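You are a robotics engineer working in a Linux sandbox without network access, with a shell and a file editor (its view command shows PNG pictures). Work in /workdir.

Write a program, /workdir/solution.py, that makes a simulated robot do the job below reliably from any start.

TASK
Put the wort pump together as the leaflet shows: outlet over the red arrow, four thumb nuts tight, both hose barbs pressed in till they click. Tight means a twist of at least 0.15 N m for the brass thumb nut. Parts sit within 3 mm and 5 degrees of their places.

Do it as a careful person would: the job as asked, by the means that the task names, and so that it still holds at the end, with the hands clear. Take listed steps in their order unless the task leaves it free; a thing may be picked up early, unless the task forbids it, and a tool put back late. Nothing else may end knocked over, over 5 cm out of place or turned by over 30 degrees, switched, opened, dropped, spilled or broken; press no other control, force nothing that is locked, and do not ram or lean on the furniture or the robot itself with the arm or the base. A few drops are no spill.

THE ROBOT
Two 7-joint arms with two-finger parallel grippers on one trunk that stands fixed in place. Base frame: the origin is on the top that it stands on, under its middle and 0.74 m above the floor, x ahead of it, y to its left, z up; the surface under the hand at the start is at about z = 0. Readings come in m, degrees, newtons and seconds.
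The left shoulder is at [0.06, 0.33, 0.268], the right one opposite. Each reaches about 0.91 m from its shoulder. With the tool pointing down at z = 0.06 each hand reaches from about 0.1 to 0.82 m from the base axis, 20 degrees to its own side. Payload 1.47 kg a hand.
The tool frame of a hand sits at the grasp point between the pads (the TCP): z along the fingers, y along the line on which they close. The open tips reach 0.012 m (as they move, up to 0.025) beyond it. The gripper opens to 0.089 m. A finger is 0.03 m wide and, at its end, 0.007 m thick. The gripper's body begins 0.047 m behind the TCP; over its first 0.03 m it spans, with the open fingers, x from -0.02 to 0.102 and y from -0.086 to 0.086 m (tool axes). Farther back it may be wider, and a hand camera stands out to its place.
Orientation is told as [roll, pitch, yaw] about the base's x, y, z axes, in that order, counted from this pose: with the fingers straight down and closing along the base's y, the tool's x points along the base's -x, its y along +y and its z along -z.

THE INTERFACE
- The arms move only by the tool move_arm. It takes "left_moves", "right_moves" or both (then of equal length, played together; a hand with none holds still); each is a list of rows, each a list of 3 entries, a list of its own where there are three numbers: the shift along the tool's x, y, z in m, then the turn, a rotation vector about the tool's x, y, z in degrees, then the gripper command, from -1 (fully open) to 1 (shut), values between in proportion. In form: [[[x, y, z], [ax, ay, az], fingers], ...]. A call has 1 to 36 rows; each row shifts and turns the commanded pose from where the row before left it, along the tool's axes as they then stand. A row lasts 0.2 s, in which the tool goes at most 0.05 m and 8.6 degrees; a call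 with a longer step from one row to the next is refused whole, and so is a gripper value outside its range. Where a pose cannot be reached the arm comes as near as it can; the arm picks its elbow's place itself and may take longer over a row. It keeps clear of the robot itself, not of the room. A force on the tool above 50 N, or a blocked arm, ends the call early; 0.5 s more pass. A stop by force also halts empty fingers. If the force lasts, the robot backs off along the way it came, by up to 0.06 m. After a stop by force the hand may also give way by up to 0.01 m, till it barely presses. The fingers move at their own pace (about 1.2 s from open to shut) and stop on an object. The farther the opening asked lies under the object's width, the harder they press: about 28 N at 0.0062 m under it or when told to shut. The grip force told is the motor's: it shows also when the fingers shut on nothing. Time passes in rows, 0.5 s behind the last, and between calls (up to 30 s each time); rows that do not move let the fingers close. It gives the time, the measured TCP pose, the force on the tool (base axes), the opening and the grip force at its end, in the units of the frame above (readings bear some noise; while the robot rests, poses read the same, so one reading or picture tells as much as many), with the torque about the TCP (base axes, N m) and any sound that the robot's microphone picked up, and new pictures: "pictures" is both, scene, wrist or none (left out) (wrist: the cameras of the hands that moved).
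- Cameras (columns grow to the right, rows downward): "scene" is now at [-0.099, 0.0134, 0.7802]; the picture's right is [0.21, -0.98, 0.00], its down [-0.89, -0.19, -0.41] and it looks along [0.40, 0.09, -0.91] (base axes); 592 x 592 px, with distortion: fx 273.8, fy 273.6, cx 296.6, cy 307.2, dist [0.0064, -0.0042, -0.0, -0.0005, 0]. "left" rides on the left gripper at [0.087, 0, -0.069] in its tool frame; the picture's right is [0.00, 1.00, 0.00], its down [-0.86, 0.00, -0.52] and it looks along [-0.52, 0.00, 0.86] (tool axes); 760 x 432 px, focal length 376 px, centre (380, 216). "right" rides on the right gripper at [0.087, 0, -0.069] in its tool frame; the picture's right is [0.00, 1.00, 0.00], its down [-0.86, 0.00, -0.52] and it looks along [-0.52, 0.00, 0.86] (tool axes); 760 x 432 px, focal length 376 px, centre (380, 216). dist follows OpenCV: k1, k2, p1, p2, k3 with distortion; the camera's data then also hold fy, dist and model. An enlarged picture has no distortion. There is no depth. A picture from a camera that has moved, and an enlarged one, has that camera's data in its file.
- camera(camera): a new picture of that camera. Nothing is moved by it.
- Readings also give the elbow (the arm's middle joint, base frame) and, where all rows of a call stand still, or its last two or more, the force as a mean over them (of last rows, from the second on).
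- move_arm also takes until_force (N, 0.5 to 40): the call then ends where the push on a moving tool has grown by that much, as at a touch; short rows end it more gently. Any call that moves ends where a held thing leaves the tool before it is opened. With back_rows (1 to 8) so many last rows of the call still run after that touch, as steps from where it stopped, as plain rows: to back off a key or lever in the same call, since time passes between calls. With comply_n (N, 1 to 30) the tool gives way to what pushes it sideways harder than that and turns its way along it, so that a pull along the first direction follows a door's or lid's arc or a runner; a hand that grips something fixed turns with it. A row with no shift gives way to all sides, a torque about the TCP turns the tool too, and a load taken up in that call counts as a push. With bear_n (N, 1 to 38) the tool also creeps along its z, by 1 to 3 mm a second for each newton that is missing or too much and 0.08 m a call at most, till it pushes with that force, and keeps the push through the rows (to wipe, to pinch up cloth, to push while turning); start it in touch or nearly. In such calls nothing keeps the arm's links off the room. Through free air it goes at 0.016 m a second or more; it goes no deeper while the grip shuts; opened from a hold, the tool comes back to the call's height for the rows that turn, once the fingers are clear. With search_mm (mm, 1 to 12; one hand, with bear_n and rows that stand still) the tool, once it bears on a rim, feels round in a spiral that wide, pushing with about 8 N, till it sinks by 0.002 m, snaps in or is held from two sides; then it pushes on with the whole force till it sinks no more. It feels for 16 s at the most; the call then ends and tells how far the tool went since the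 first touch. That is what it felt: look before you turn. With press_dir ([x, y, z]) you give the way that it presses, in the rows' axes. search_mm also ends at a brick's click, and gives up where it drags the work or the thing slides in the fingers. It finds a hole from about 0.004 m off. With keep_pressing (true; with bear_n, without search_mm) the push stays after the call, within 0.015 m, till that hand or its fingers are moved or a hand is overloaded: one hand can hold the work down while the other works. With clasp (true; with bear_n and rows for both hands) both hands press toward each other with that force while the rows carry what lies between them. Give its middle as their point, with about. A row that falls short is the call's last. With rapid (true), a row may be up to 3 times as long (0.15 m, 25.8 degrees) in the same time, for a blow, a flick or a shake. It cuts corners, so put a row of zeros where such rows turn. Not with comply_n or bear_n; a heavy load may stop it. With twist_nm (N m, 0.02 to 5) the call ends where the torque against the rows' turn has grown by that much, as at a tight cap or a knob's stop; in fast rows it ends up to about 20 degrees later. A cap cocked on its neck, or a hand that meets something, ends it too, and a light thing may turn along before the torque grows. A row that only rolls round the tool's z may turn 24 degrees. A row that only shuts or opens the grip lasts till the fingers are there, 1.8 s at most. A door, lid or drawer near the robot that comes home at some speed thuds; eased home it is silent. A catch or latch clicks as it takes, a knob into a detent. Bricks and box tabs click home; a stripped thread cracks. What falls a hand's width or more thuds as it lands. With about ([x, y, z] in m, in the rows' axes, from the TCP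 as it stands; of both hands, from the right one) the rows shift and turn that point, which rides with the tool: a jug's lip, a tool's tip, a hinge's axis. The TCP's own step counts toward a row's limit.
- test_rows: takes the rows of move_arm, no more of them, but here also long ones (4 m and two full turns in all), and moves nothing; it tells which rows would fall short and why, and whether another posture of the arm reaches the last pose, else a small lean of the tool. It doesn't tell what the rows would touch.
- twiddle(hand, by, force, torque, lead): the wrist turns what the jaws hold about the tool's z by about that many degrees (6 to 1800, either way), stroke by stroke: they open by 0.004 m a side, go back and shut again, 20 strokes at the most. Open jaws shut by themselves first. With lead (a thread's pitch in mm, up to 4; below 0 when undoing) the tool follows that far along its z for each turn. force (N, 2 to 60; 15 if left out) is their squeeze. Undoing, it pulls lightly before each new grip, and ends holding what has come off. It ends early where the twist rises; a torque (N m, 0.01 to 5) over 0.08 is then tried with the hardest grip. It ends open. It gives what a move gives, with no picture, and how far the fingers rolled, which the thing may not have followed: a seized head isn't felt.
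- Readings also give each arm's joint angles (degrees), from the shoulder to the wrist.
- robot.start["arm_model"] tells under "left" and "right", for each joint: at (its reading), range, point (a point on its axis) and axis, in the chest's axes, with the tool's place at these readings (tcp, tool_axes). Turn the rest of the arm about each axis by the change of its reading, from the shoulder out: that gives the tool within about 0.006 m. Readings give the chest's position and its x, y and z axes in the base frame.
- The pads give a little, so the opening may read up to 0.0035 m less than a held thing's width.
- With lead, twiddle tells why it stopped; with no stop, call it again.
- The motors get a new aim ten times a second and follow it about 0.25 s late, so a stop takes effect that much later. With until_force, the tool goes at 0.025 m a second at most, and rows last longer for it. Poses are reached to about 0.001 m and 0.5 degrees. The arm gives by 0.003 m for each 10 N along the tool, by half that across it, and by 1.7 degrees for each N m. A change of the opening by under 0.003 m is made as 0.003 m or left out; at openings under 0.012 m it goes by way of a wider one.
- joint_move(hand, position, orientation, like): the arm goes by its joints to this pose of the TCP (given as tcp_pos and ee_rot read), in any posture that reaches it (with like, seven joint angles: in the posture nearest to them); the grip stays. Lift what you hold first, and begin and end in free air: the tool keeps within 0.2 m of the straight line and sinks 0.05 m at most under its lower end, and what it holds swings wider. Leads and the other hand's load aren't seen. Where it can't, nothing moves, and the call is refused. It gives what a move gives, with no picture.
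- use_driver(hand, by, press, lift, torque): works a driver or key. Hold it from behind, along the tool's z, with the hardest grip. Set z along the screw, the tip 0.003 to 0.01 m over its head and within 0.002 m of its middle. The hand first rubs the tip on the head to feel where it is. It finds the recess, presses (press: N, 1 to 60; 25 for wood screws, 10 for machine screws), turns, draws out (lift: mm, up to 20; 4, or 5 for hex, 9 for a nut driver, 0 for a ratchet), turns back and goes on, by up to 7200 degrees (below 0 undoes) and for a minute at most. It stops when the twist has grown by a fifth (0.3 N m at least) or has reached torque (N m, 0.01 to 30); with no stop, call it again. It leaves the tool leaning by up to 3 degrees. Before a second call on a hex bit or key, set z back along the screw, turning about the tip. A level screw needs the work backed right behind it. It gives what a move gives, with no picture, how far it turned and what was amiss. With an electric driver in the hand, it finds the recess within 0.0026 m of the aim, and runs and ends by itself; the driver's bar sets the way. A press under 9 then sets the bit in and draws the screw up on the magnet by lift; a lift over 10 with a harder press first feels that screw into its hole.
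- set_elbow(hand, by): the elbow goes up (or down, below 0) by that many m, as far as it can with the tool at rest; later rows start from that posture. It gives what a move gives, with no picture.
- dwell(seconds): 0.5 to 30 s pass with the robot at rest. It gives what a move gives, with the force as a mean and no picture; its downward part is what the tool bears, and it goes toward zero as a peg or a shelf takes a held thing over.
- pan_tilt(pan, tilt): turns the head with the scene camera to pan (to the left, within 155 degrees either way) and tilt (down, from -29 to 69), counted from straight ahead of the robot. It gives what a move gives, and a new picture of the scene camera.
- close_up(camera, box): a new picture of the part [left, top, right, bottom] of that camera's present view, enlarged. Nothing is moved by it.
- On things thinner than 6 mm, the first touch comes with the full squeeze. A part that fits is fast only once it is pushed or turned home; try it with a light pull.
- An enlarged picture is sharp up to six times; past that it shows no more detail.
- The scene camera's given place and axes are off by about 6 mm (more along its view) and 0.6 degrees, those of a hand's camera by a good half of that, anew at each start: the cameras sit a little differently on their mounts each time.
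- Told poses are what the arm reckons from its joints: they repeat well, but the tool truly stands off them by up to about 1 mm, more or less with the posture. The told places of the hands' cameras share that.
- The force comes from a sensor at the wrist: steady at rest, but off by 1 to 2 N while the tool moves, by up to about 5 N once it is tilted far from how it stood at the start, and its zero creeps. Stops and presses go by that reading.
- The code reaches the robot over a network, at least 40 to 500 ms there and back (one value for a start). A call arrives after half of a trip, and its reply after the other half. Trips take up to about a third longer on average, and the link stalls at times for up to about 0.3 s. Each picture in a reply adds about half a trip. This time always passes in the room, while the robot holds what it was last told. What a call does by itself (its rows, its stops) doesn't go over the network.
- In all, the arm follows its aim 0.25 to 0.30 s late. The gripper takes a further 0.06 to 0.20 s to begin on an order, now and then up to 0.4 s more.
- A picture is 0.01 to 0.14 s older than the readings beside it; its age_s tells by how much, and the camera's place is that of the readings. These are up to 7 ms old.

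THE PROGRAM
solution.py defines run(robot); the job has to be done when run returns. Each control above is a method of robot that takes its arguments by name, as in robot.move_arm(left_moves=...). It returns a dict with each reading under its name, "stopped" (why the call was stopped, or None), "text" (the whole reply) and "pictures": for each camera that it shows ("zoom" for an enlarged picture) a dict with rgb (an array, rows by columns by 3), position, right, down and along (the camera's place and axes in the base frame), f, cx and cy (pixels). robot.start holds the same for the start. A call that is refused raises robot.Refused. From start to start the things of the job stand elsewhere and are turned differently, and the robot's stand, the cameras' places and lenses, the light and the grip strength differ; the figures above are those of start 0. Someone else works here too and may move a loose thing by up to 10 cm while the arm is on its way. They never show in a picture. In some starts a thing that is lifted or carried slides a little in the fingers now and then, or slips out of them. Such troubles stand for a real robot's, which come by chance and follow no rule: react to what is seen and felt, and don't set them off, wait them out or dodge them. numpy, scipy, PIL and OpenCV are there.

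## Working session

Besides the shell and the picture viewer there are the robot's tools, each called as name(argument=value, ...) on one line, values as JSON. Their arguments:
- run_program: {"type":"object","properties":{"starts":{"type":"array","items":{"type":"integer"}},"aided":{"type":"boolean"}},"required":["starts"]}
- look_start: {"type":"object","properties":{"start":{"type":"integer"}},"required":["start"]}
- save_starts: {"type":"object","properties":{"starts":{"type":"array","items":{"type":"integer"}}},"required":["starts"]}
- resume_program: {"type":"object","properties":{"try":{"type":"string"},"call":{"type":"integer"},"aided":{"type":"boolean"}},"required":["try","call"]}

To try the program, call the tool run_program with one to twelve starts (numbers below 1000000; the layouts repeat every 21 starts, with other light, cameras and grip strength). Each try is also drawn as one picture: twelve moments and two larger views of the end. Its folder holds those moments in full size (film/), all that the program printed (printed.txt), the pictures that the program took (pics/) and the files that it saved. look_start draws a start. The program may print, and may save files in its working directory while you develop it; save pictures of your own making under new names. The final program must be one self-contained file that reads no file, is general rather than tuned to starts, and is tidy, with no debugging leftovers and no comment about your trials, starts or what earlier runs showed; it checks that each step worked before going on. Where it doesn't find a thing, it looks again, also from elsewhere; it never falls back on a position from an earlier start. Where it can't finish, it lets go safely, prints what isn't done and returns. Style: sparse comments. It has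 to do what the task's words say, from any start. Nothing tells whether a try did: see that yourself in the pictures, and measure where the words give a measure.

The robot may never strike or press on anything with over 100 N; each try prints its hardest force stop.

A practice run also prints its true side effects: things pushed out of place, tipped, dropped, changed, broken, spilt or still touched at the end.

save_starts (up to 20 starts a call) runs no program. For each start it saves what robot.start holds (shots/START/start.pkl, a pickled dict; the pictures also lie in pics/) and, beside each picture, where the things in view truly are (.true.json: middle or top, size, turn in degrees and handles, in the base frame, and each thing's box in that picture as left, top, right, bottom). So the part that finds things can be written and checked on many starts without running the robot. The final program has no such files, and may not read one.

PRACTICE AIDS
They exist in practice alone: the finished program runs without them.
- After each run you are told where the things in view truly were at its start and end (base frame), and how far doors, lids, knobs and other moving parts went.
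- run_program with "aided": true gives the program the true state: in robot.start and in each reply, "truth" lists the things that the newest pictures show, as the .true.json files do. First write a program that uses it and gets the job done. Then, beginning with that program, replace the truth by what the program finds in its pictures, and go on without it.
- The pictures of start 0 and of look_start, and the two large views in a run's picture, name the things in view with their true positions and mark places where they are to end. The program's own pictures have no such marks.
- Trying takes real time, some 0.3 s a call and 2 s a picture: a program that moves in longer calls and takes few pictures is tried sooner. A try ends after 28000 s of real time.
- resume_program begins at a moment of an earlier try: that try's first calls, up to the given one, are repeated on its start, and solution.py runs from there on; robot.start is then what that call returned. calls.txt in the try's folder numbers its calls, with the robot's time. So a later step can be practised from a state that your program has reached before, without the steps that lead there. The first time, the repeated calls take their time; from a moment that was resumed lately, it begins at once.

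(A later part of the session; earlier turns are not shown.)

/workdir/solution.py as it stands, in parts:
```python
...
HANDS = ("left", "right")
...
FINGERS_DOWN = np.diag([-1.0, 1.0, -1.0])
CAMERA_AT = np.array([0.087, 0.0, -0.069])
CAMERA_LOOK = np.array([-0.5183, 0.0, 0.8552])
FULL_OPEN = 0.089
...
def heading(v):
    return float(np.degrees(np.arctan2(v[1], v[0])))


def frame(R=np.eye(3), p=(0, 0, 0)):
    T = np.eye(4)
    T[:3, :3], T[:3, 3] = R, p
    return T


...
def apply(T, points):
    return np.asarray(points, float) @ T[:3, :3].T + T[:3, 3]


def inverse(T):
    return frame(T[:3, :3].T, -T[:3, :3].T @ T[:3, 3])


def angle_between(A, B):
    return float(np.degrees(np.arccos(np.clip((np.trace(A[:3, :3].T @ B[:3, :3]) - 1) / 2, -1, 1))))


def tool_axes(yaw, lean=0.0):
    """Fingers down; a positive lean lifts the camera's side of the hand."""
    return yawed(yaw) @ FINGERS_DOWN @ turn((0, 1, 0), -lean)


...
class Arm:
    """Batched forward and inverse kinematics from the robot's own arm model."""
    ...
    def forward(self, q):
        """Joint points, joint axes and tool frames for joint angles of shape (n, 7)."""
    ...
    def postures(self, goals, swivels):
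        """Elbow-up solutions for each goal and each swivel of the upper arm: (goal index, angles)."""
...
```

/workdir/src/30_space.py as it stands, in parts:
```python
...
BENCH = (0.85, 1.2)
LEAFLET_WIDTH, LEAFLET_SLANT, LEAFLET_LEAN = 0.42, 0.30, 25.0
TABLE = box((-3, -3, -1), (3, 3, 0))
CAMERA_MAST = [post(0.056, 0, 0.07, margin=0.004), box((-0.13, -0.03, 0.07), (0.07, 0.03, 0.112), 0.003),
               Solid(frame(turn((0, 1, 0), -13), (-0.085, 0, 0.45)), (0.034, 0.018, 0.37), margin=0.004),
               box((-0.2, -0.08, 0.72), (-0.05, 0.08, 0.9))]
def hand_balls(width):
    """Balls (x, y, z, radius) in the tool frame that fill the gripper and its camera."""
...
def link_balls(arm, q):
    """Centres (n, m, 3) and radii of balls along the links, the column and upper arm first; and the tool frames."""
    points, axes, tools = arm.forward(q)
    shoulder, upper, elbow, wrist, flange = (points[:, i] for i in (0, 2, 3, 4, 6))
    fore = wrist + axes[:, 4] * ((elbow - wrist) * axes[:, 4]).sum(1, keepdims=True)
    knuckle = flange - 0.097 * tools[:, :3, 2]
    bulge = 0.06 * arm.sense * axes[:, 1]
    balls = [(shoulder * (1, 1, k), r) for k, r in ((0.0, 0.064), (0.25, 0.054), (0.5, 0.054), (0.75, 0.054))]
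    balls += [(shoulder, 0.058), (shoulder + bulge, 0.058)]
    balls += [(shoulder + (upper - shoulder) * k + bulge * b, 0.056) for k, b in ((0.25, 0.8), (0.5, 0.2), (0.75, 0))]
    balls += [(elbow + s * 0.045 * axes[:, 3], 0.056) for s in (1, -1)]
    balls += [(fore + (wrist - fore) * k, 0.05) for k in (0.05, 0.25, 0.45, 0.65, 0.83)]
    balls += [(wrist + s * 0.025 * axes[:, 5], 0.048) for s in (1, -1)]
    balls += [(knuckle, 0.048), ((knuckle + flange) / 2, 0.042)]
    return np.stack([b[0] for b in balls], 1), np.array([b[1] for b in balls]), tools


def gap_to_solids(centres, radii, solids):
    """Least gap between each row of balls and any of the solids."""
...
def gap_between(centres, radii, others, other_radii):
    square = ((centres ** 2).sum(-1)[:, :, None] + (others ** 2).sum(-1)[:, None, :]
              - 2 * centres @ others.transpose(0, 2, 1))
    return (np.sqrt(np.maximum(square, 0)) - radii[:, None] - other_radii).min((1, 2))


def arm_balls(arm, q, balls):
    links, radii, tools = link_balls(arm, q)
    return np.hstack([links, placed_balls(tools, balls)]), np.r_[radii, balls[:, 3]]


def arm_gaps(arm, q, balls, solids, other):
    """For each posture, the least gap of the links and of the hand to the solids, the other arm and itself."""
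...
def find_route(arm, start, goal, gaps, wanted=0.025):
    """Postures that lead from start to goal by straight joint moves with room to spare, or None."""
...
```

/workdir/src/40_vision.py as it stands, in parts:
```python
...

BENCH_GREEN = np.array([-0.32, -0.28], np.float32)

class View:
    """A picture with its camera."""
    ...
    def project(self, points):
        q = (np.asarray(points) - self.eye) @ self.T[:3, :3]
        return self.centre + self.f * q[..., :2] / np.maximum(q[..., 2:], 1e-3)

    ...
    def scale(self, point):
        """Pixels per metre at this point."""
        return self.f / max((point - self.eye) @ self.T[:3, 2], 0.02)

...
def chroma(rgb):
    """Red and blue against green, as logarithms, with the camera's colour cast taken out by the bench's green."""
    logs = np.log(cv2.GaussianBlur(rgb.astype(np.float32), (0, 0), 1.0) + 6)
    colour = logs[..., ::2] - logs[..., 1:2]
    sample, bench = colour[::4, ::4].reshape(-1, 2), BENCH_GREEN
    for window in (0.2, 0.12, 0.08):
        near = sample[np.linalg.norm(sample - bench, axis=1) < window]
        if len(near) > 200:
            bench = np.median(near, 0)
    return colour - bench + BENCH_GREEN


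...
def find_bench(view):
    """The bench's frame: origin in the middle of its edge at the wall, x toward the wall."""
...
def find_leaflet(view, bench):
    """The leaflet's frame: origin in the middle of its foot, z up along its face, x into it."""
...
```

View /workdir/pics/b.png

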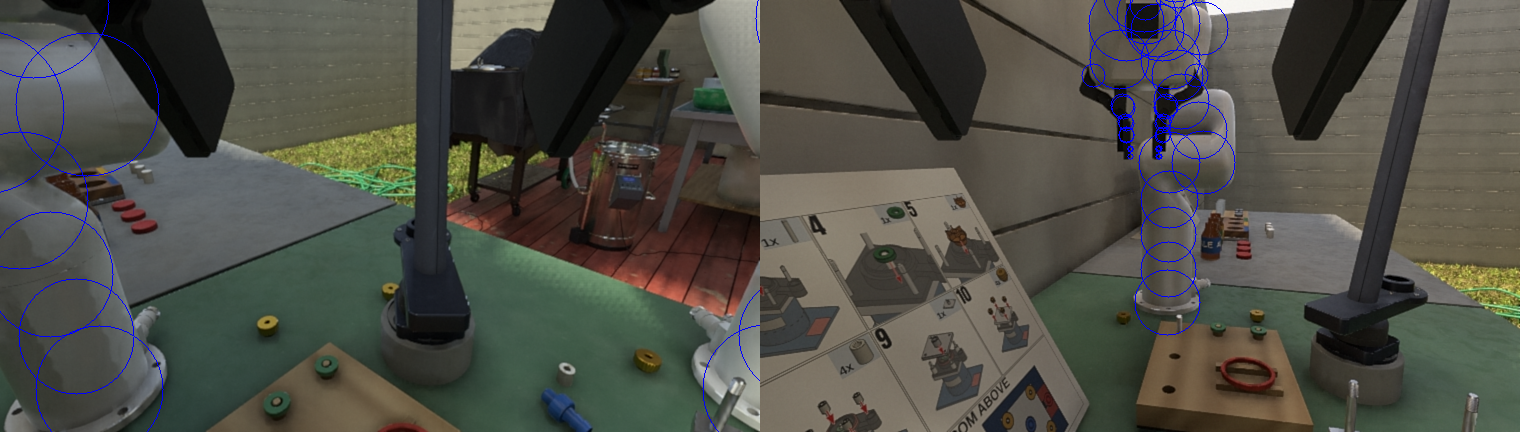

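```bash
cd /workdir; python3 - <<'E'
s=open('src/40_vision.py').read()
s=s.replace("[-0.32, -0.28]","[-0.21, -0.22]").replace("(0.2, 0.12, 0.08)","(0.15, 0.1, 0.07)")
open('src/40_vision.py','w').write(s)
s=open('src/30_space.py').read()
s=s.replace("bulge = 0.06 *","bulge = 0.07 *").replace("(shoulder + bulge, 0.058)","(shoulder + bulge, 0.062)").replace("((0.25, 0.8), (0.5, 0.2), (0.75, 0))","((0.3, 0.95), (0.5, 0.25), (0.75, 0))")
open('src/30_space.py','w').write(s)
E
cat > src/50_rig.py <<'E'


# ---------------------------------------------------------------- the robot

class Setback(Exception):
    """A step did not work; it may be tried again."""


class Hand:
    def __init__(self, name, start):
        self.name = name
        self.arm = Arm(start["arm_model"][name], np.array(start["chest position"]))
        self.aim = None
        self.opening = FULL_OPEN
        self.mount = np.eye(4)
        self.calibrated = False
        self.load = None
        self.hold = None


class Rig:
    """Motion and cameras, with the obstacles that are known so far."""

    def __init__(self, robot):
        self.robot, self.state = robot, robot.start
        self.hands = [Hand(name, robot.start) for name in HANDS]
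        for hand in self.hands:
            hand.aim = self.pose(hand)
        self.room, self.parts = [], []

    def call(self, control, **arguments):
        reply = getattr(self.robot, control)(**arguments)
        if "left_tcp_pos" in reply:
            self.state = reply
        return reply

    def read(self, hand, what):
        return np.array(self.state[f"{hand.name}_{what}"], float)

    def pose(self, hand):
        R = Rotation.from_euler("xyz", self.read(hand, "ee_rot"), degrees=True).as_matrix()
        return frame(R @ FINGERS_DOWN, self.read(hand, "tcp_pos"))

    def joints(self, hand):
        return self.read(hand, "joint angles")

    def width(self, hand):
        return float(self.read(hand, "width"))

    def other(self, hand):
        return self.hands[hand is self.hands[0]]

    def solids(self, without=None):
        near = [s for part in self.parts if part is not without for s in part.solids(0 if part.fitted else 0.002)]
        return self.room + CAMERA_MAST + near

    def balls(self, hand):
        """The hand as it is now, with what it holds."""
        balls = hand_balls(max(self.width(hand), hand.opening))
        if hand.load:
            shape = hand.load.shape
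            middle = apply(hand.hold, (0, 0, shape.height / 2))
            balls = np.vstack([balls, [*middle, np.hypot(1.6 * shape.radius, shape.height / 2)]])
        return balls

    def body(self, hand, q=None):
        return arm_balls(hand.arm, self.joints(hand)[None] if q is None else q, self.balls(hand))

    # ---- moves

    def line(self, hand, goal=None, opening=None, step=0.035, **options):
        """Move the tool straight to the goal frame."""
        goal = hand.aim if goal is None else goal
        hand.opening = hand.opening if opening is None else opening
        grip = float(np.interp(hand.opening, (0, 0.0079, 0.022, 0.0446, 0.067, FULL_OPEN), (1, 0.8, 0.5, 0, -0.5, -1)))
        shift = goal[:3, 3] - hand.aim[:3, 3]
        spin = Rotation.from_matrix(goal[:3, :3] @ hand.aim[:3, :3].T).as_rotvec()
        count = int(np.clip(np.ceil(max(np.linalg.norm(shift) / step, np.degrees(np.linalg.norm(spin)) / 7)), 1, 36))
        rows = []
        for i in range(count):
            R = Rotation.from_rotvec(spin * i / count).as_matrix() @ hand.aim[:3, :3]
            rows.append([(R.T @ shift / count).tolist(), np.degrees(R.T @ spin / count).tolist(), grip])
        if options.pop("test", False):
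            return "fall short" not in self.call("test_rows", **{hand.name + "_moves": rows})["text"]
        reply = self.call("move_arm", **{hand.name + "_moves": rows}, **options)
        now = self.pose(hand)
        lost = np.linalg.norm(now[:3, 3] - goal[:3, 3]) > 0.0025 or angle_between(now, goal) > 1.2
        hand.aim = now if reply["stopped"] or lost or "bear_n" in options else goal
        return reply

    def steer(self, hand, goal, **options):
        """Move so that the measured pose, which trails the commanded one a little, comes to the goal."""
        now = self.pose(hand)
        aim = frame(goal[:3, :3] @ now[:3, :3].T @ hand.aim[:3, :3], hand.aim[:3, 3] + goal[:3, 3] - now[:3, 3])
        return self.line(hand, aim, **options)

    def grip(self, hand, opening):
        return self.line(hand, opening=min(opening, FULL_OPEN))

    def gaps(self, hand, idle=None):
        """A function that gives the least gap around the whole arm for each posture."""
        balls, solids = self.balls(hand), self.solids() + [TABLE]
        other = self.body(self.other(hand), idle)
        return lambda q: np.minimum(*arm_gaps(hand.arm, q, balls, solids, other))

    def travel(self, hand, q):
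        """Go to a posture by way of free air."""
        if np.abs(q - self.joints(hand)).max() < 1:
            return
        route = find_route(hand.arm, self.joints(hand), q, self.gaps(hand))
        if route is None:
            raise Setback(f"no free way for the {hand.name} arm")
        for stop in route:
            start = self.joints(hand)
            legs = int(np.abs((stop - start)[:6]).max() // 70) + 1
            for posture in np.linspace(start, stop, legs + 1)[1:]:
                T = hand.arm.forward(posture)[2][0]
                angles = Rotation.from_matrix(T[:3, :3] @ FINGERS_DOWN).as_euler("xyz", degrees=True)
                try:
                    reply = self.call("joint_move", hand=hand.name, position=T[:3, 3].tolist(),
                                      orientation=angles.tolist(), like=posture.tolist())
                except self.robot.Refused as why:
                    raise Setback(f"the {hand.name} arm refused a move: {why}")
                hand.aim = self.pose(hand) if reply["stopped"] else T
                if reply["stopped"]:
                    raise Setback(f"the {hand.name} arm stopped: {reply['stopped']}")

    def rests(self, hand):
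        """Folded postures high above the bench, turned to various sides, that keep clear of the room."""
        q = np.array([(hand.arm.sense * turned, -45, 0, 115, 0, 110, 0) for turned in range(-120, 121, 15)], float)
        q[:, 6] = np.clip(self.joints(hand)[6], -120, 120)
        centres, radii = self.body(hand, q)
        return q[gap_to_solids(centres[:, 6:], radii[6:], self.room + CAMERA_MAST) > 0.035]

    def park(self, hand):
        rests = self.rests(hand)
        self.travel(hand, rests[np.argmin(np.abs(rests[:, 0]))])

    def make_way(self, hand, postures):
        """Turn the idle arm away, if it is too near to these postures of the working one."""
        idle = self.other(hand)
        centres, radii = self.body(hand, np.array(postures))
        options = np.vstack([self.joints(idle), self.rests(idle)])
        bodies, other_radii = self.body(idle, options)
        gaps = np.array([gap_between(centres, radii, b[None, 5:], other_radii[5:]).min() for b in bodies])
        if gaps[0] > min(0.09, gaps.max() - 0.005):
            return
        present = gap_between(bodies, other_radii, *self.body(hand))
        merit = np.minimum(gaps, 0.12) - 1e-4 * np.abs(options[:, 0]) - (present < 0.02)
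        self.travel(idle, options[1 + np.argmax(merit[1:])])

    # ---- cameras

    def look(self, hand, at=None, span=None):
        """A picture from a hand's camera, enlarged to show about span metres around a point if one is given."""
        if at is None:
            return View(self.call("camera", camera=hand.name)["pictures"][hand.name], hand.mount)
        whole = self.robot.start["pictures"][hand.name]
        size = np.array(whole["rgb"].shape[1::-1])
        across = np.array([0, 1.0, 0])
        camera = frame(np.c_[across, np.cross(CAMERA_LOOK, across), CAMERA_LOOK], CAMERA_AT)
        x, y, z = apply(inverse(self.pose(hand) @ camera @ hand.mount), at)
        z = max(z, 0.03)
        half = size / 2 / np.clip(size[1] * z / whole["f"] / span, 1, 6)
        middle = np.clip(size / 2 + whole["f"] * np.array([x, y]) / z, half, size - half)
        crop = [int(round(v)) for v in (*(middle - half), *(middle + half))]
        return View(self.call("close_up", camera=hand.name, box=crop)["pictures"]["zoom"], hand.mount)

    def look_from_head(self, whole, at, span):
        half = min(whole.size[0] / 2, span / 2 * whole.scale(at))
        middle = np.clip(whole.project(at), half, whole.size - half)
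        crop = [int(round(v)) for v in (*(middle - half), *(middle + half))]
        return View(self.call("close_up", camera="scene", box=crop)["pictures"]["zoom"])

    def map_room(self, view):
        self.bench = find_bench(view)
        self.leaflet = find_leaflet(view, self.bench)
        depth, half = BENCH[0], BENCH[1] / 2
        wall = box((0, -3, -1), (1, 3, 2), 0.018)
        beside = [box((-depth, s * (half + 0.35) - 0.3, -1), (0, s * (half + 0.35) + 0.3, 0.24)) for s in (1, -1)]
        sheet = box((0, -LEAFLET_WIDTH / 2, -0.01), (0.1, LEAFLET_WIDTH / 2, LEAFLET_SLANT), 0.009)
        self.room = [s.at(self.bench) for s in [wall] + beside] + [sheet.at(self.leaflet)]
E
cat > exp/dev.py <<'E'

import pickle as _pk, time as _tm, traceback as _tb
_LOG=[]; _OUT=open('out.txt','w'); _T0=_tm.time()
def dbg(*a): print(*a,file=_OUT,flush=True)
_call=Rig.call
def _logged(self,control,**kw):
    try: r=_call(self,control,**kw)
    except self.robot.Refused as e:
        dbg('   REFUSED',control,e); raise
    e=dict(control=control,kw=kw,text=r['text'],truth=r.get('truth'),state={k:v for k,v in self.state.items() if k not in('pictures','text','truth','arm_model')},mounts={h.name:h.mount.copy() for h in self.hands})
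    if r.get('pictures'): e['pics']={k:{a:b for a,b in p.items() if a!='rgb'} for k,p in r['pictures'].items()}
    _LOG.append(e)
    h=kw.get('hand') or ('left' if 'left_moves' in kw else 'right' if 'right_moves' in kw else None); s=self.state
    extra=' / '.join(l for l in r['text'].split('\n') if not l.startswith(('left_','right_','chest','head pan','clock','stops so far')))
    opts={k:v for k,v in kw.items() if not k.endswith('_moves') and k not in('hand','position','orientation','like')}
    if h and control!='test_rows': dbg(f'   {len(_LOG)} {control[:5]} {h[0]} t{s["clock"]}',s[h+'_tcp_pos'],s[h+'_ee_rot'],'F',s[h+'_wrist_force'],'w',s[h+'_width'],s[h+'_finger_force'],opts or '',extra[:260])
    else: dbg(f'   {len(_LOG)} {control}',opts or '',extra[:200] if control=='test_rows' else '')
    return r
Rig.call=_logged
def _save(robot): _pk.dump(dict(log=_LOG,start={k:v for k,v in robot.start.items() if k!='pictures'}),open('log.pkl','wb')); dbg('real',round(_tm.time()-_T0),'cpu',round(_tm.process_time()))
E
cat > exp/e4.py <<'E'
def run(robot):
    g=Rig(robot); v=View(robot.start['pictures']['scene']); g.map_room(v)
    g.room.append(box((-1,-1,0),(1,1,0.15)))
    try:
        for h in g.hands: g.park(h)
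        aim=apply(g.bench,(-0.45,0,0)); d=aim-v.eye
        r=g.call('pan_tilt',pan=heading(d),tilt=60); whole=View(r['pictures']['scene']); g.map_room(whole)
        for x in (-0.22,-0.62):
            for y in (0.36,0,-0.36):
                g.look_from_head(whole,apply(g.bench,(x,y,0)),0.5)
        g.room.append(box((-1,-1,0),(1,1,0.15)))
        for h,P in zip(g.hands,(((0.3,0.25),(0.1,0.1)),((0.3,-0.15),(0.05,-0.12)))):
            for p in P:
                goals=[frame(R,np.r_[p,0]-R@(CAMERA_AT+0.4*CAMERA_LOOK)) for y in range(0,360,30) for l in (0,15,30) for R in [tool_axes(y,l)]]
                i,q=h.arm.postures(goals,[0]); gap=g.gaps(h)(q)
                k=np.argmax(np.minimum(gap,0.05)-abs(q-g.joints(h)).max(1)*1e-4)
                g.travel(h,q[k]); g.look(h)
            g.park(h)
    except Exception: dbg(_tb.format_exc()); print('ERR')
    _save(robot)
E
cat src/[1-5]*.py exp/dev.py exp/e4.py > solution.py
```

```text
(no output)
```

run_program(starts=[0,22,2,24,4,26,6,32,12,16], aided=true)

```text
start 0: the program ran to its end; ended at 27 s after 19 calls; force stops 0; side effects: none; picture: runs/007_start0/film.png
truly, at the start (base frame, m): pump motor middle [0.255, 0.157, 0.065], turned 21.0 degrees; pump housing middle [0.437, 0.231, 0.025], turned 52.0 degrees; thrust washer middle [0.12, -0.106, 0.039], turned -135.0 degrees; impeller middle [0.332, 0.41, 0.012], turned -127.0 degrees; thrust washer middle [0.081, -0.067, 0.039], turned -135.0 degrees; housing seal middle [0.177, -0.007, 0.039], turned -135.0 degrees; pump cover middle [0.47, 0.421, 0.014], turned -136.0 degrees; stud sleeve middle [0.513, 0.133, 0.009], turned -30.0 degrees; stud sleeve middle [0.312, 0.335, 0.009], turned 160.0 degrees; stud sleeve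 middle [0.21, 0.283, 0.009], turned 180.0 degrees; stud sleeve middle [0.654, 0.263, 0.009], turned -67.0 degrees; brass thumb nut middle [0.044, -0.171, 0.008], turned 159.0 degrees; brass thumb nut middle [0.347, 0.034, 0.008], turned 60.0 degrees; brass thumb nut middle [0.157, -0.244, 0.008], turned -118.0 degrees; brass thumb nut middle [-0.061, 0.092, 0.008], turned -137.0 degrees; blue hose barb middle [0.237, -0.164, 0.011], turned -10.0 degrees
truly, at the end (base frame, m): pump motor middle [0.255, 0.157, 0.065], turned 21.0 degrees; pump housing middle [0.437, 0.231, 0.025], turned 52.0 degrees; ceramic shaft middle [0.159, -0.145, 0.028], turned -135.0 degrees; thrust washer middle [0.12, -0.106, 0.039], turned -135.0 degrees; impeller middle [0.332, 0.41, 0.012], turned -127.0 degrees; thrust washer middle [0.081, -0.067, 0.039], turned -135.0 degrees; housing seal middle [0.177, -0.007, 0.039], turned -135.0 degrees; pump cover middle [0.47, 0.421, 0.014], turned -136.0 degrees; stud sleeve middle [0.513, 0.133, 0.009], turned -30.0 degrees; stud sleeve middle [0.312, 0.335, 0.009], turned 160.0 degrees; stud sleeve middle [0.21, 0.283, 0.009], turned 180.0 degrees; brass thumb nut middle [0.044, -0.171, 0.008], turned 159.0 degrees; brass thumb nut middle [0.347, 0.034, 0.008], turned 60.0 degrees; brass thumb nut middle [0.157, -0.244, 0.008], turned -118.0 degrees; brass thumb nut middle [-0.061, 0.092, 0.008], turned -137.0 degrees; blue hose barb middle [0.237, -0.164, 0.011], turned -10.0 degrees

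start 22: the program ran to its end; ended at 23 s after 20 calls; force stops 0; side effects: none; picture: runs/007_start22/film.png
truly, at the start (base frame, m): pump motor middle [0.264, 0.145, 0.065], turned -137.0 degrees; pump housing middle [0.49, 0.215, 0.025], turned -101.0 degrees; thrust washer middle [0.12, -0.101, 0.039], turned -134.0 degrees; impeller middle [0.286, 0.365, 0.012], turned 160.0 degrees; thrust washer middle [0.08, -0.063, 0.039], turned -134.0 degrees; housing seal middle [0.175, -0.001, 0.039], turned -134.0 degrees; pump cover middle [0.516, 0.447, 0.014], turned -148.0 degrees; stud sleeve middle [0.152, 0.16, 0.009], turned 114.0 degrees; stud sleeve middle [0.413, 0.116, 0.009], turned -86.0 degrees; stud sleeve middle [0.357, 0.493, 0.009], turned -169.0 degrees; stud sleeve middle [0.656, 0.388, 0.009], turned -171.0 degrees; brass thumb nut middle [0.113, 0.129, 0.008], turned 6.0 degrees; brass thumb nut middle [0.274, -0.201, 0.008], turned 145.0 degrees; brass thumb nut middle [0.001, -0.157, 0.008], turned -6.0 degrees; brass thumb nut middle [0.026, 0.109, 0.008], turned -31.0 degrees; blue hose barb middle [0.354, 0.094, 0.011], turned 80.0 degrees
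truly, at the end (base frame, m): pump motor middle [0.264, 0.145, 0.065], turned -137.0 degrees; pump housing middle [0.49, 0.215, 0.025], turned -101.0 degrees; ceramic shaft middle [0.16, -0.139, 0.028], turned -134.0 degrees; thrust washer middle [0.12, -0.101, 0.039], turned -134.0 degrees; impeller middle [0.286, 0.365, 0.012], turned 160.0 degrees; thrust washer middle [0.08, -0.063, 0.039], turned -134.0 degrees; housing seal middle [0.175, -0.001, 0.039], turned -134.0 degrees; pump cover middle [0.516, 0.447, 0.014], turned -148.0 degrees; stud sleeve middle [0.152, 0.16, 0.009], turned 114.0 degrees; stud sleeve middle [0.413, 0.116, 0.009], turned -86.0 degrees; stud sleeve middle [0.357, 0.493, 0.009], turned -169.0 degrees; brass thumb nut middle [0.113, 0.129, 0.008], turned 6.0 degrees; brass thumb nut middle [0.274, -0.201, 0.008], turned 145.0 degrees; brass thumb nut middle [0.001, -0.157, 0.008], turned -6.0 degrees; brass thumb nut middle [0.026, 0.109, 0.008], turned -31.0 degrees; blue hose barb middle [0.354, 0.094, 0.011], turned 80.0 degrees

start 2: the program ran to its end; ended at 24 s after 20 calls; force stops 0; side effects: none; picture: runs/007_start2/film.png
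truly, at the start (base frame, m): pump motor middle [0.332, 0.225, 0.065], turned -108.0 degrees; pump housing middle [0.356, 0.408, 0.025], turned -104.0 degrees; ceramic shaft middle [0.436, -0.088, 0.028], turned -103.0 degrees; thrust washer middle [0.382, -0.075, 0.039], turned -103.0 degrees; impeller middle [0.17, 0.086, 0.012], turned -36.0 degrees; thrust washer middle [0.329, -0.063, 0.039], turned -103.0 degrees; housing seal middle [0.377, 0.039, 0.039], turned -103.0 degrees; pump cover middle [0.349, 0.664, 0.014], turned 151.0 degrees; stud sleeve middle [0.218, 0.173, 0.009], turned 11.0 degrees; stud sleeve middle [0.382, 0.542, 0.009], turned -33.0 degrees; brass thumb nut middle [0.61, -0.112, 0.008], turned 102.0 degrees; brass thumb nut middle [0.474, 0.163, 0.008], turned 42.0 degrees; brass thumb nut middle [0.312, -0.163, 0.008], turned -137.0 degrees; brass thumb nut middle [0.407, -0.156, 0.008], turned -57.0 degrees; blue hose barb middle [0.486, 0.275, 0.011], turned 162.0 degrees; red hose barb middle [0.448, -0.22, 0.011], turned -122.0 degrees
truly, at the end (base frame, m): pump motor middle [0.332, 0.225, 0.065], turned -108.0 degrees; pump housing middle [0.356, 0.408, 0.025], turned -104.0 degrees; ceramic shaft middle [0.436, -0.088, 0.028], turned -103.0 degrees; thrust washer middle [0.382, -0.075, 0.039], turned -103.0 degrees; impeller middle [0.17, 0.086, 0.012], turned -36.0 degrees; thrust washer middle [0.329, -0.063, 0.039], turned -103.0 degrees; housing seal middle [0.377, 0.039, 0.039], turned -103.0 degrees; pump cover middle [0.349, 0.664, 0.014], turned 151.0 degrees; stud sleeve middle [0.218, 0.173, 0.009], turned 11.0 degrees; stud sleeve middle [0.328, 0.511, 0.009], turned 171.0 degrees; stud sleeve middle [0.382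, 0.542, 0.009], turned -33.0 degrees; brass thumb nut middle [0.61, -0.112, 0.008], turned 102.0 degrees; brass thumb nut middle [0.474, 0.163, 0.008], turned 42.0 degrees; brass thumb nut middle [0.312, -0.163, 0.008], turned -137.0 degrees; brass thumb nut middle [0.407, -0.156, 0.008], turned -57.0 degrees; blue hose barb middle [0.486, 0.275, 0.011], turned 162.0 degrees

start 24: the program ran to its end; ended at 20 s after 19 calls; force stops 0; side effects: none; picture: runs/007_start24/film.png
truly, at the start (base frame, m): pump motor middle [0.341, -0.031, 0.065], turned 164.0 degrees; pump housing middle [0.231, 0.249, 0.025], turned 128.0 degrees; ceramic shaft middle [0.492, -0.444, 0.028], turned -91.0 degrees; thrust washer middle [0.437, -0.443, 0.039], turned -91.0 degrees; impeller middle [0.112, 0.094, 0.012], turned 27.0 degrees; thrust washer middle [0.382, -0.443, 0.039], turned -91.0 degrees; housing seal middle [0.408, -0.333, 0.039], turned -91.0 degrees; pump cover middle [0.463, 0.247, 0.014], turned 93.0 degrees; stud sleeve middle [0.343, -0.186, 0.009], turned -168.0 degrees; stud sleeve middle [0.164, -0.002, 0.009], turned 90.0 degrees; stud sleeve middle [0.225, -0.167, 0.009], turned 90.0 degrees; stud sleeve middle [0.462, -0.153, 0.009], turned -95.0 degrees; brass thumb nut middle [0.486, -0.542, 0.008], turned -83.0 degrees; brass thumb nut middle [0.622, -0.31, 0.008], turned 39.0 degrees; brass thumb nut middle [0.382, -0.165, 0.008], turned -94.0 degrees; blue hose barb middle [0.288, -0.355, 0.011], turned -52.0 degrees
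truly, at the end (base frame, m): pump motor middle [0.341, -0.031, 0.065], turned 164.0 degrees; pump housing middle [0.231, 0.249, 0.025], turned 128.0 degrees; ceramic shaft middle [0.492, -0.444, 0.028], turned -91.0 degrees; thrust washer middle [0.437, -0.443, 0.039], turned -91.0 degrees; impeller middle [0.112, 0.094, 0.012], turned 27.0 degrees; thrust washer middle [0.382, -0.443, 0.039], turned -91.0 degrees; housing seal middle [0.408, -0.333, 0.039], turned -91.0 degrees; pump cover middle [0.463, 0.247, 0.014], turned 93.0 degrees; stud sleeve middle [0.343, -0.186, 0.009], turned -168.0 degrees; stud sleeve middle [0.164, -0.002, 0.009], turned 90.0 degrees; stud sleeve middle [0.225, -0.167, 0.009], turned 90.0 degrees; stud sleeve middle [0.462, -0.153, 0.009], turned -95.0 degrees; brass thumb nut middle [0.486, -0.542, 0.008], turned -83.0 degrees; brass thumb nut middle [0.622, -0.31, 0.008], turned 39.0 degrees; brass thumb nut middle [0.382, -0.165, 0.008], turned -94.0 degrees; blue hose barb middle [0.288, -0.355, 0.011], turned -52.0 degrees

start 4: the program ran to its end; ended at 24 s after 20 calls; force stops 0; side effects: none; picture: runs/007_start4/film.png
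truly, at the start (base frame, m): pump motor middle [0.206, 0.21, 0.065], turned 136.0 degrees; pump housing middle [0.461, 0.087, 0.025], turned -138.0 degrees; thrust washer middle [0.119, -0.18, 0.039], turned -137.0 degrees; impeller middle [0.325, 0.124, 0.012], turned -163.0 degrees; thrust washer middle [0.081, -0.14, 0.039], turned -137.0 degrees; housing seal middle [0.179, -0.083, 0.039], turned -137.0 degrees; pump cover middle [0.69, 0.196, 0.014], turned -156.0 degrees; stud sleeve middle [0.438, 0.276, 0.009], turned 121.0 degrees; stud sleeve middle [0.337, 0.447, 0.009], turned 144.0 degrees; stud sleeve middle [0.54, 0.178, 0.009], turned 20.0 degrees; stud sleeve middle [0.39, 0.321, 0.009], turned -126.0 degrees; brass thumb nut middle [0.235, 0.032, 0.008], turned -110.0 degrees; brass thumb nut middle [0.147, 0.08, 0.008], turned 69.0 degrees; brass thumb nut middle [0.282, -0.017, 0.008], turned 5.0 degrees; brass thumb nut middle [0.076, 0.207, 0.008], turned -109.0 degrees; blue hose barb middle [0.114, 0.003, 0.011], turned -63.0 degrees
truly, at the end (base frame, m): pump motor middle [0.206, 0.21, 0.065], turned 136.0 degrees; pump housing middle [0.461, 0.087, 0.025], turned -138.0 degrees; ceramic shaft middle [0.156, -0.22, 0.028], turned -137.0 degrees; thrust washer middle [0.119, -0.18, 0.039], turned -137.0 degrees; impeller middle [0.325, 0.124, 0.012], turned -163.0 degrees; thrust washer middle [0.081, -0.14, 0.039], turned -137.0 degrees; housing seal middle [0.179, -0.083, 0.039], turned -137.0 degrees; pump cover middle [0.69, 0.196, 0.014], turned -156.0 degrees; stud sleeve middle [0.438, 0.276, 0.009], turned 121.0 degrees; stud sleeve middle [0.337, 0.447, 0.009], turned 144.0 degrees; stud sleeve middle [0.39, 0.321, 0.009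], turned -126.0 degrees; brass thumb nut middle [0.235, 0.032, 0.008], turned -110.0 degrees; brass thumb nut middle [0.147, 0.08, 0.008], turned 69.0 degrees; brass thumb nut middle [0.282, -0.017, 0.008], turned 5.0 degrees; brass thumb nut middle [0.076, 0.207, 0.008], turned -109.0 degrees; blue hose barb middle [0.114, 0.003, 0.011], turned -63.0 degrees

start 26: the program ran to its end; ended at 24 s after 20 calls; force stops 0; side effects: none; picture: runs/007_start26/film.png
truly, at the start (base frame, m): pump motor middle [0.186, -0.087, 0.065], turned 51.0 degrees; pump housing middle [0.4, -0.013, 0.025], turned -19.0 degrees; ceramic shaft middle [0.465, -0.44, 0.028], turned -90.0 degrees; thrust washer middle [0.41, -0.44, 0.039], turned -90.0 degrees; impeller middle [0.275, 0.235, 0.012], turned 146.0 degrees; thrust washer middle [0.355, -0.44, 0.039], turned -90.0 degrees; housing seal middle [0.38, -0.33, 0.039], turned -90.0 degrees; pump cover middle [0.459, 0.323, 0.014], turned 98.0 degrees; stud sleeve middle [0.436, 0.163, 0.009], turned -47.0 degrees; stud sleeve middle [0.448, 0.245, 0.009], turned -57.0 degrees; stud sleeve middle [0.343, 0.156, 0.009], turned -178.0 degrees; stud sleeve middle [0.509, 0.045, 0.009], turned -136.0 degrees; brass thumb nut middle [0.285, 0.126, 0.008], turned -67.0 degrees; brass thumb nut middle [0.414, -0.221, 0.008], turned 141.0 degrees; brass thumb nut middle [0.382, -0.134, 0.008], turned 54.0 degrees; brass thumb nut middle [0.577, -0.442, 0.008], turned -77.0 degrees
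truly, at the end (base frame, m): pump motor middle [0.186, -0.087, 0.065], turned 51.0 degrees; pump housing middle [0.4, -0.013, 0.025], turned -19.0 degrees; ceramic shaft middle [0.465, -0.44, 0.028], turned -90.0 degrees; thrust washer middle [0.41, -0.44, 0.039], turned -90.0 degrees; impeller middle [0.275, 0.235, 0.012], turned 146.0 degrees; thrust washer middle [0.355, -0.44, 0.039], turned -90.0 degrees; housing seal middle [0.38, -0.33, 0.039], turned -90.0 degrees; pump cover middle [0.459, 0.323, 0.014], turned 98.0 degrees; stud sleeve middle [0.436, 0.163, 0.009], turned -47.0 degrees; stud sleeve middle [0.448, 0.245, 0.009], turned -57.0 degrees; stud sleeve middle [0.343, 0.156, 0.009], turned -178.0 degrees; brass thumb nut middle [0.285, 0.126, 0.008], turned -67.0 degrees; brass thumb nut middle [0.414, -0.221, 0.008], turned 141.0 degrees; brass thumb nut middle [0.382, -0.134, 0.008], turned 54.0 degrees; brass thumb nut middle [0.577, -0.442, 0.008], turned -77.0 degrees; blue hose barb middle [0.328, -0.535, 0.011], turned -82.0 degrees

start 6: the program ran to its end; ended at 21 s after 20 calls; force stops 0; side effects: none; picture: runs/007_start6/film.png
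truly, at the start (base frame, m): pump motor middle [0.21, 0.164, 0.065], turned -132.0 degrees; pump housing middle [0.32, 0.437, 0.025], turned -130.0 degrees; thrust washer middle [0.103, -0.136, 0.039], turned -130.0 degrees; impeller middle [0.27, 0.042, 0.012], turned 139.0 degrees; thrust washer middle [0.061, -0.1, 0.039], turned -130.0 degrees; housing seal middle [0.151, -0.033, 0.039], turned -130.0 degrees; pump cover middle [0.502, 0.34, 0.014], turned 75.0 degrees; stud sleeve middle [0.044, 0.135, 0.009], turned 87.0 degrees; stud sleeve middle [0.466, 0.236, 0.009], turned -18.0 degrees; stud sleeve middle [0.351, 0.204, 0.009], turned -60.0 degrees; stud sleeve middle [0.39, 0.194, 0.009], turned 145.0 degrees; brass thumb nut middle [0.026, 0.228, 0.008], turned 41.0 degrees; brass thumb nut middle [-0.028, -0.184, 0.008], turned 42.0 degrees; brass thumb nut middle [0.173, -0.291, 0.008], turned -103.0 degrees; blue hose barb middle [0.088, 0.116, 0.011], turned 28.0 degrees; red hose barb middle [0.316, -0.018, 0.011], turned -148.0 degrees
truly, at the end (base frame, m): pump motor middle [0.21, 0.164, 0.065], turned -132.0 degrees; pump housing middle [0.32, 0.437, 0.025], turned -130.0 degrees; ceramic shaft middle [0.145, -0.172, 0.028], turned -130.0 degrees; thrust washer middle [0.103, -0.136, 0.039], turned -130.0 degrees; impeller middle [0.27, 0.042, 0.012], turned 139.0 degrees; thrust washer middle [0.061, -0.1, 0.039], turned -130.0 degrees; housing seal middle [0.151, -0.033, 0.039], turned -130.0 degrees; pump cover middle [0.502, 0.34, 0.014], turned 75.0 degrees; stud sleeve middle [0.044, 0.135, 0.009], turned 87.0 degrees; stud sleeve middle [0.466, 0.236, 0.009], turned -18.0 degrees; stud sleeve middle [0.351, 0.204, 0.009],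 turned -60.0 degrees; stud sleeve middle [0.39, 0.194, 0.009], turned 145.0 degrees; brass thumb nut middle [0.026, 0.228, 0.008], turned 41.0 degrees; brass thumb nut middle [-0.028, -0.184, 0.008], turned 42.0 degrees; brass thumb nut middle [0.173, -0.291, 0.008], turned -103.0 degrees; blue hose barb middle [0.088, 0.116, 0.011], turned 28.0 degrees

start 32: the program ran to its end; ended at 27 s after 20 calls; force stops 0; side effects: none; picture: runs/007_start32/film.png
truly, at the start (base frame, m): pump motor middle [0.282, 0.092, 0.065], turned -144.0 degrees; pump housing middle [0.421, 0.439, 0.025], turned 118.0 degrees; thrust washer middle [0.093, -0.176, 0.039], turned -136.0 degrees; impeller middle [0.313, 0.231, 0.012], turned 134.0 degrees; thrust washer middle [0.055, -0.136, 0.039], turned -136.0 degrees; housing seal middle [0.152, -0.078, 0.039], turned -136.0 degrees; pump cover middle [0.691, 0.287, 0.014], turned -69.0 degrees; stud sleeve middle [0.485, 0.222, 0.009], turned -87.0 degrees; stud sleeve middle [0.483, 0.286, 0.009], turned 0.0 degrees; stud sleeve middle [0.272, 0.265, 0.009], turned -170.0 degrees; stud sleeve middle [0.436, 0.144, 0.009], turned 141.0 degrees; brass thumb nut middle [0.233, 0.242, 0.008], turned 68.0 degrees; brass thumb nut middle [0.105, 0.062, 0.008], turned -98.0 degrees; brass thumb nut middle [0.182, 0.286, 0.008], turned 88.0 degrees; brass thumb nut middle [0.176, -0.311, 0.008], turned 109.0 degrees; blue hose barb middle [0.206, -0.222, 0.011], turned -124.0 degrees
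truly, at the end (base frame, m): pump motor middle [0.282, 0.092, 0.065], turned -144.0 degrees; pump housing middle [0.421, 0.439, 0.025], turned 118.0 degrees; ceramic shaft middle [0.131, -0.216, 0.028], turned -136.0 degrees; thrust washer middle [0.093, -0.176, 0.039], turned -136.0 degrees; impeller middle [0.313, 0.231, 0.012], turned 134.0 degrees; thrust washer middle [0.055, -0.136, 0.039], turned -136.0 degrees; housing seal middle [0.152, -0.078, 0.039], turned -136.0 degrees; pump cover middle [0.691, 0.287, 0.014], turned -69.0 degrees; stud sleeve middle [0.485, 0.222, 0.009], turned -87.0 degrees; stud sleeve middle [0.483, 0.286, 0.009], turned 0.0 degrees; stud sleeve middle [0.272, 0.265, 0.009], turned -170.0 degrees; stud sleeve middle [0.436, 0.144, 0.009], turned 141.0 degrees; brass thumb nut middle [0.233, 0.242, 0.008], turned 68.0 degrees; brass thumb nut middle [0.105, 0.062, 0.008], turned -98.0 degrees; brass thumb nut middle [0.182, 0.286, 0.008], turned 88.0 degrees; brass thumb nut middle [0.176, -0.311, 0.008], turned 109.0 degrees

start 12: the program ran to its end; ended at 19 s after 20 calls; force stops 0; side effects: none; picture: runs/007_start12/film.png
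truly, at the start (base frame, m): pump motor middle [0.266, 0.118, 0.065], turned 143.0 degrees; pump housing middle [0.471, 0.167, 0.025], turned -165.0 degrees; thrust washer middle [0.086, -0.179, 0.039], turned -133.0 degrees; impeller middle [0.712, 0.076, 0.012], turned -173.0 degrees; thrust washer middle [0.046, -0.142, 0.039], turned -133.0 degrees; housing seal middle [0.139, -0.078, 0.039], turned -133.0 degrees; pump cover middle [0.516, 0.345, 0.014], turned -118.0 degrees; stud sleeve middle [0.287, 0.24, 0.009], turned 75.0 degrees; stud sleeve middle [0.413, 0.049, 0.009], turned 145.0 degrees; stud sleeve middle [0.373, 0.377, 0.009], turned -154.0 degrees; stud sleeve middle [0.32, 0.282, 0.009], turned -31.0 degrees; brass thumb nut middle [0.226, 0.011, 0.008], turned -125.0 degrees; brass thumb nut middle [-0.088, -0.046, 0.008], turned 58.0 degrees; brass thumb nut middle [0.198, -0.242, 0.008], turned 39.0 degrees; brass thumb nut middle [0.097, 0.088, 0.008], turned -145.0 degrees; blue hose barb middle [0.178, 0.206, 0.011], turned 96.0 degrees
truly, at the end (base frame, m): pump motor middle [0.266, 0.118, 0.065], turned 143.0 degrees; pump housing middle [0.471, 0.167, 0.025], turned -165.0 degrees; ceramic shaft middle [0.127, -0.216, 0.028], turned -133.0 degrees; thrust washer middle [0.086, -0.179, 0.039], turned -133.0 degrees; impeller middle [0.712, 0.076, 0.012], turned -173.0 degrees; thrust washer middle [0.046, -0.142, 0.039], turned -133.0 degrees; housing seal middle [0.139, -0.078, 0.039], turned -133.0 degrees; pump cover middle [0.516, 0.345, 0.014], turned -118.0 degrees; stud sleeve middle [0.287, 0.24, 0.009], turned 75.0 degrees; stud sleeve middle [0.413, 0.049, 0.009], turned 145.0 degrees; stud sleeve middle [0.373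, 0.377, 0.009], turned -154.0 degrees; stud sleeve middle [0.32, 0.282, 0.009], turned -31.0 degrees; brass thumb nut middle [0.226, 0.011, 0.008], turned -125.0 degrees; brass thumb nut middle [-0.088, -0.046, 0.008], turned 58.0 degrees; brass thumb nut middle [0.198, -0.242, 0.008], turned 39.0 degrees; brass thumb nut middle [0.097, 0.088, 0.008], turned -145.0 degrees

start 16: the program ran to its end; ended at 24 s after 20 calls; force stops 0; side effects: none; picture: runs/007_start16/film.png
truly, at the start (base frame, m): pump motor middle [0.37, 0.183, 0.065], turned -70.0 degrees; pump housing middle [0.433, 0.424, 0.025], turned 56.0 degrees; ceramic shaft middle [0.48, -0.105, 0.028], turned -80.0 degrees; thrust washer middle [0.426, -0.115, 0.039], turned -80.0 degrees; thrust washer middle [0.372, -0.125, 0.039], turned -80.0 degrees; housing seal middle [0.377, -0.012, 0.039], turned -80.0 degrees; pump cover middle [0.497, 0.656, 0.014], turned 140.0 degrees; stud sleeve middle [0.172, 0.042, 0.009], turned 21.0 degrees; stud sleeve middle [0.616, 0.43, 0.009], turned 154.0 degrees; stud sleeve middle [0.196, 0.164, 0.009], turned 85.0 degrees; brass thumb nut middle [0.179, 0.23, 0.008], turned 105.0 degrees; brass thumb nut middle [0.442, -0.255, 0.008], turned -25.0 degrees; brass thumb nut middle [0.129, -0.139, 0.008], turned 167.0 degrees; blue hose barb middle [0.415, -0.175, 0.011], turned -41.0 degrees; red hose barb middle [0.247, 0.1, 0.011], turned -59.0 degrees; pump parts board middle [0.414, -0.046, 0.021], turned -80.0 degrees
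truly, at the end (base frame, m): pump motor middle [0.37, 0.183, 0.065], turned -70.0 degrees; pump housing middle [0.433, 0.424, 0.025], turned 56.0 degrees; ceramic shaft middle [0.48, -0.105, 0.028], turned -80.0 degrees; thrust washer middle [0.426, -0.115, 0.039], turned -80.0 degrees; thrust washer middle [0.372, -0.125, 0.039], turned -80.0 degrees; housing seal middle [0.377, -0.012, 0.039], turned -80.0 degrees; pump cover middle [0.497, 0.656, 0.014], turned 140.0 degrees; stud sleeve middle [0.172, 0.042, 0.009], turned 21.0 degrees; stud sleeve middle [0.616, 0.43, 0.009], turned 154.0 degrees; stud sleeve middle [0.196, 0.164, 0.009], turned 85.0 degrees; brass thumb nut middle [0.227, 0.36, 0.008], turned 178.0 degrees; brass thumb nut middle [0.179, 0.23, 0.008], turned 105.0 degrees; brass thumb nut middle [0.442, -0.255, 0.008], turned -25.0 degrees; brass thumb nut middle [0.129, -0.139, 0.008], turned 167.0 degrees; blue hose barb middle [0.415, -0.175, 0.011], turned -41.0 degrees; red hose barb middle [0.247, 0.1, 0.011], turned -59.0 degrees
```

```bash
cd /workdir; ls runs; grep -hE "real|REFUSED|Error|Setback" runs/0{07,08,09,1?}*/out.txt; ls runs/007*/pics | grep png | tr '\n' ' '
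```

```text
002_start0
003_start14
004_start14
005_start14
006_start6
007_start0
007_start12
007_start16
007_start2
007_start22
007_start24
007_start26
007_start32
007_start4
007_start6
real 49 cpu 3
real 54 cpu 3
real 54 cpu 3
real 46 cpu 3
real 54 cpu 3
real 50 cpu 3
real 51 cpu 3
real 60 cpu 3
real 53 cpu 3
real 52 cpu 3
000_left.png 000_right.png 000_scene.png 003_scene.png 004_zoom.png 005_zoom.png 006_zoom.png 007_zoom.png 008_zoom.png 009_zoom.png 012_left.png 014_left.png 018_right.png 021_right.png 000_left.png 000_right.png 000_scene.png 003_scene.png 004_zoom.png 005_zoom.png 006_zoom.png 007_zoom.png 008_zoom.png 009_zoom.png 011_left.png 014_left.png 018_right.png 021_right.png 000_left.png 000_right.png 000_scene.png 004_scene.png 005_zoom.png 006_zoom.png 007_zoom.png 008_zoom.png 009_zoom.png 010_zoom.png 012_left.png 015_left.png 020_right.png 022_right.png 000_left.png 000_right.png 000_scene.png 004_scene.png 005_zoom.png 006_zoom.png 007_zoom.png 008_zoom.png 009_zoom.png 010_zoom.png 012_left.png 015_left.png 020_right.png 022_right.png 000_left.png 000_right.png 000_scene.png 004_scene.png 005_zoom.png 006_zoom.png 007_zoom.png 008_zoom.png 009_zoom.png 010_zoom.png 012_left.png 015_left.png 020_right.png 022_right.png 000_left.png 000_right.png 000_scene.png 003_scene.png 004_zoom.png 005_zoom.png 006_zoom.png 007_zoom.png 008_zoom.png 009_zoom.png 011_left.png 014_left.png 017_right.png 020_right.png 000_left.png 000_right.png 000_scene.png 005_scene.png 006_zoom.png 007_zoom.png 008_zoom.png 009_zoom.png 010_zoom.png 011_zoom.png 014_left.png 016_left.png 020_right.png 022_right.png 000_left.png 000_right.png 000_scene.png 004_scene.png 005_zoom.png 006_zoom.png 007_zoom.png 008_zoom.png 009_zoom.png 010_zoom.png 013_left.png 015_left.png 020_right.png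 023_right.png 000_left.png 000_right.png 000_scene.png 004_scene.png 005_zoom.png 006_zoom.png 007_zoom.png 008_zoom.png 009_zoom.png 010_zoom.png 012_left.png 015_left.png 020_right.png 022_right.png 000_left.png 000_right.png 000_scene.png 003_scene.png 004_zoom.png 005_zoom.png 006_zoom.png 007_zoom.png 008_zoom.png 009_zoom.png 011_left.png 014_left.png 019_right.png 021_right.png grep: runs/008*/out.txt: No such file or directory
grep: runs/009*/out.txt: No such file or directory
grep: runs/01?*/out.txt: No such file or directory
```

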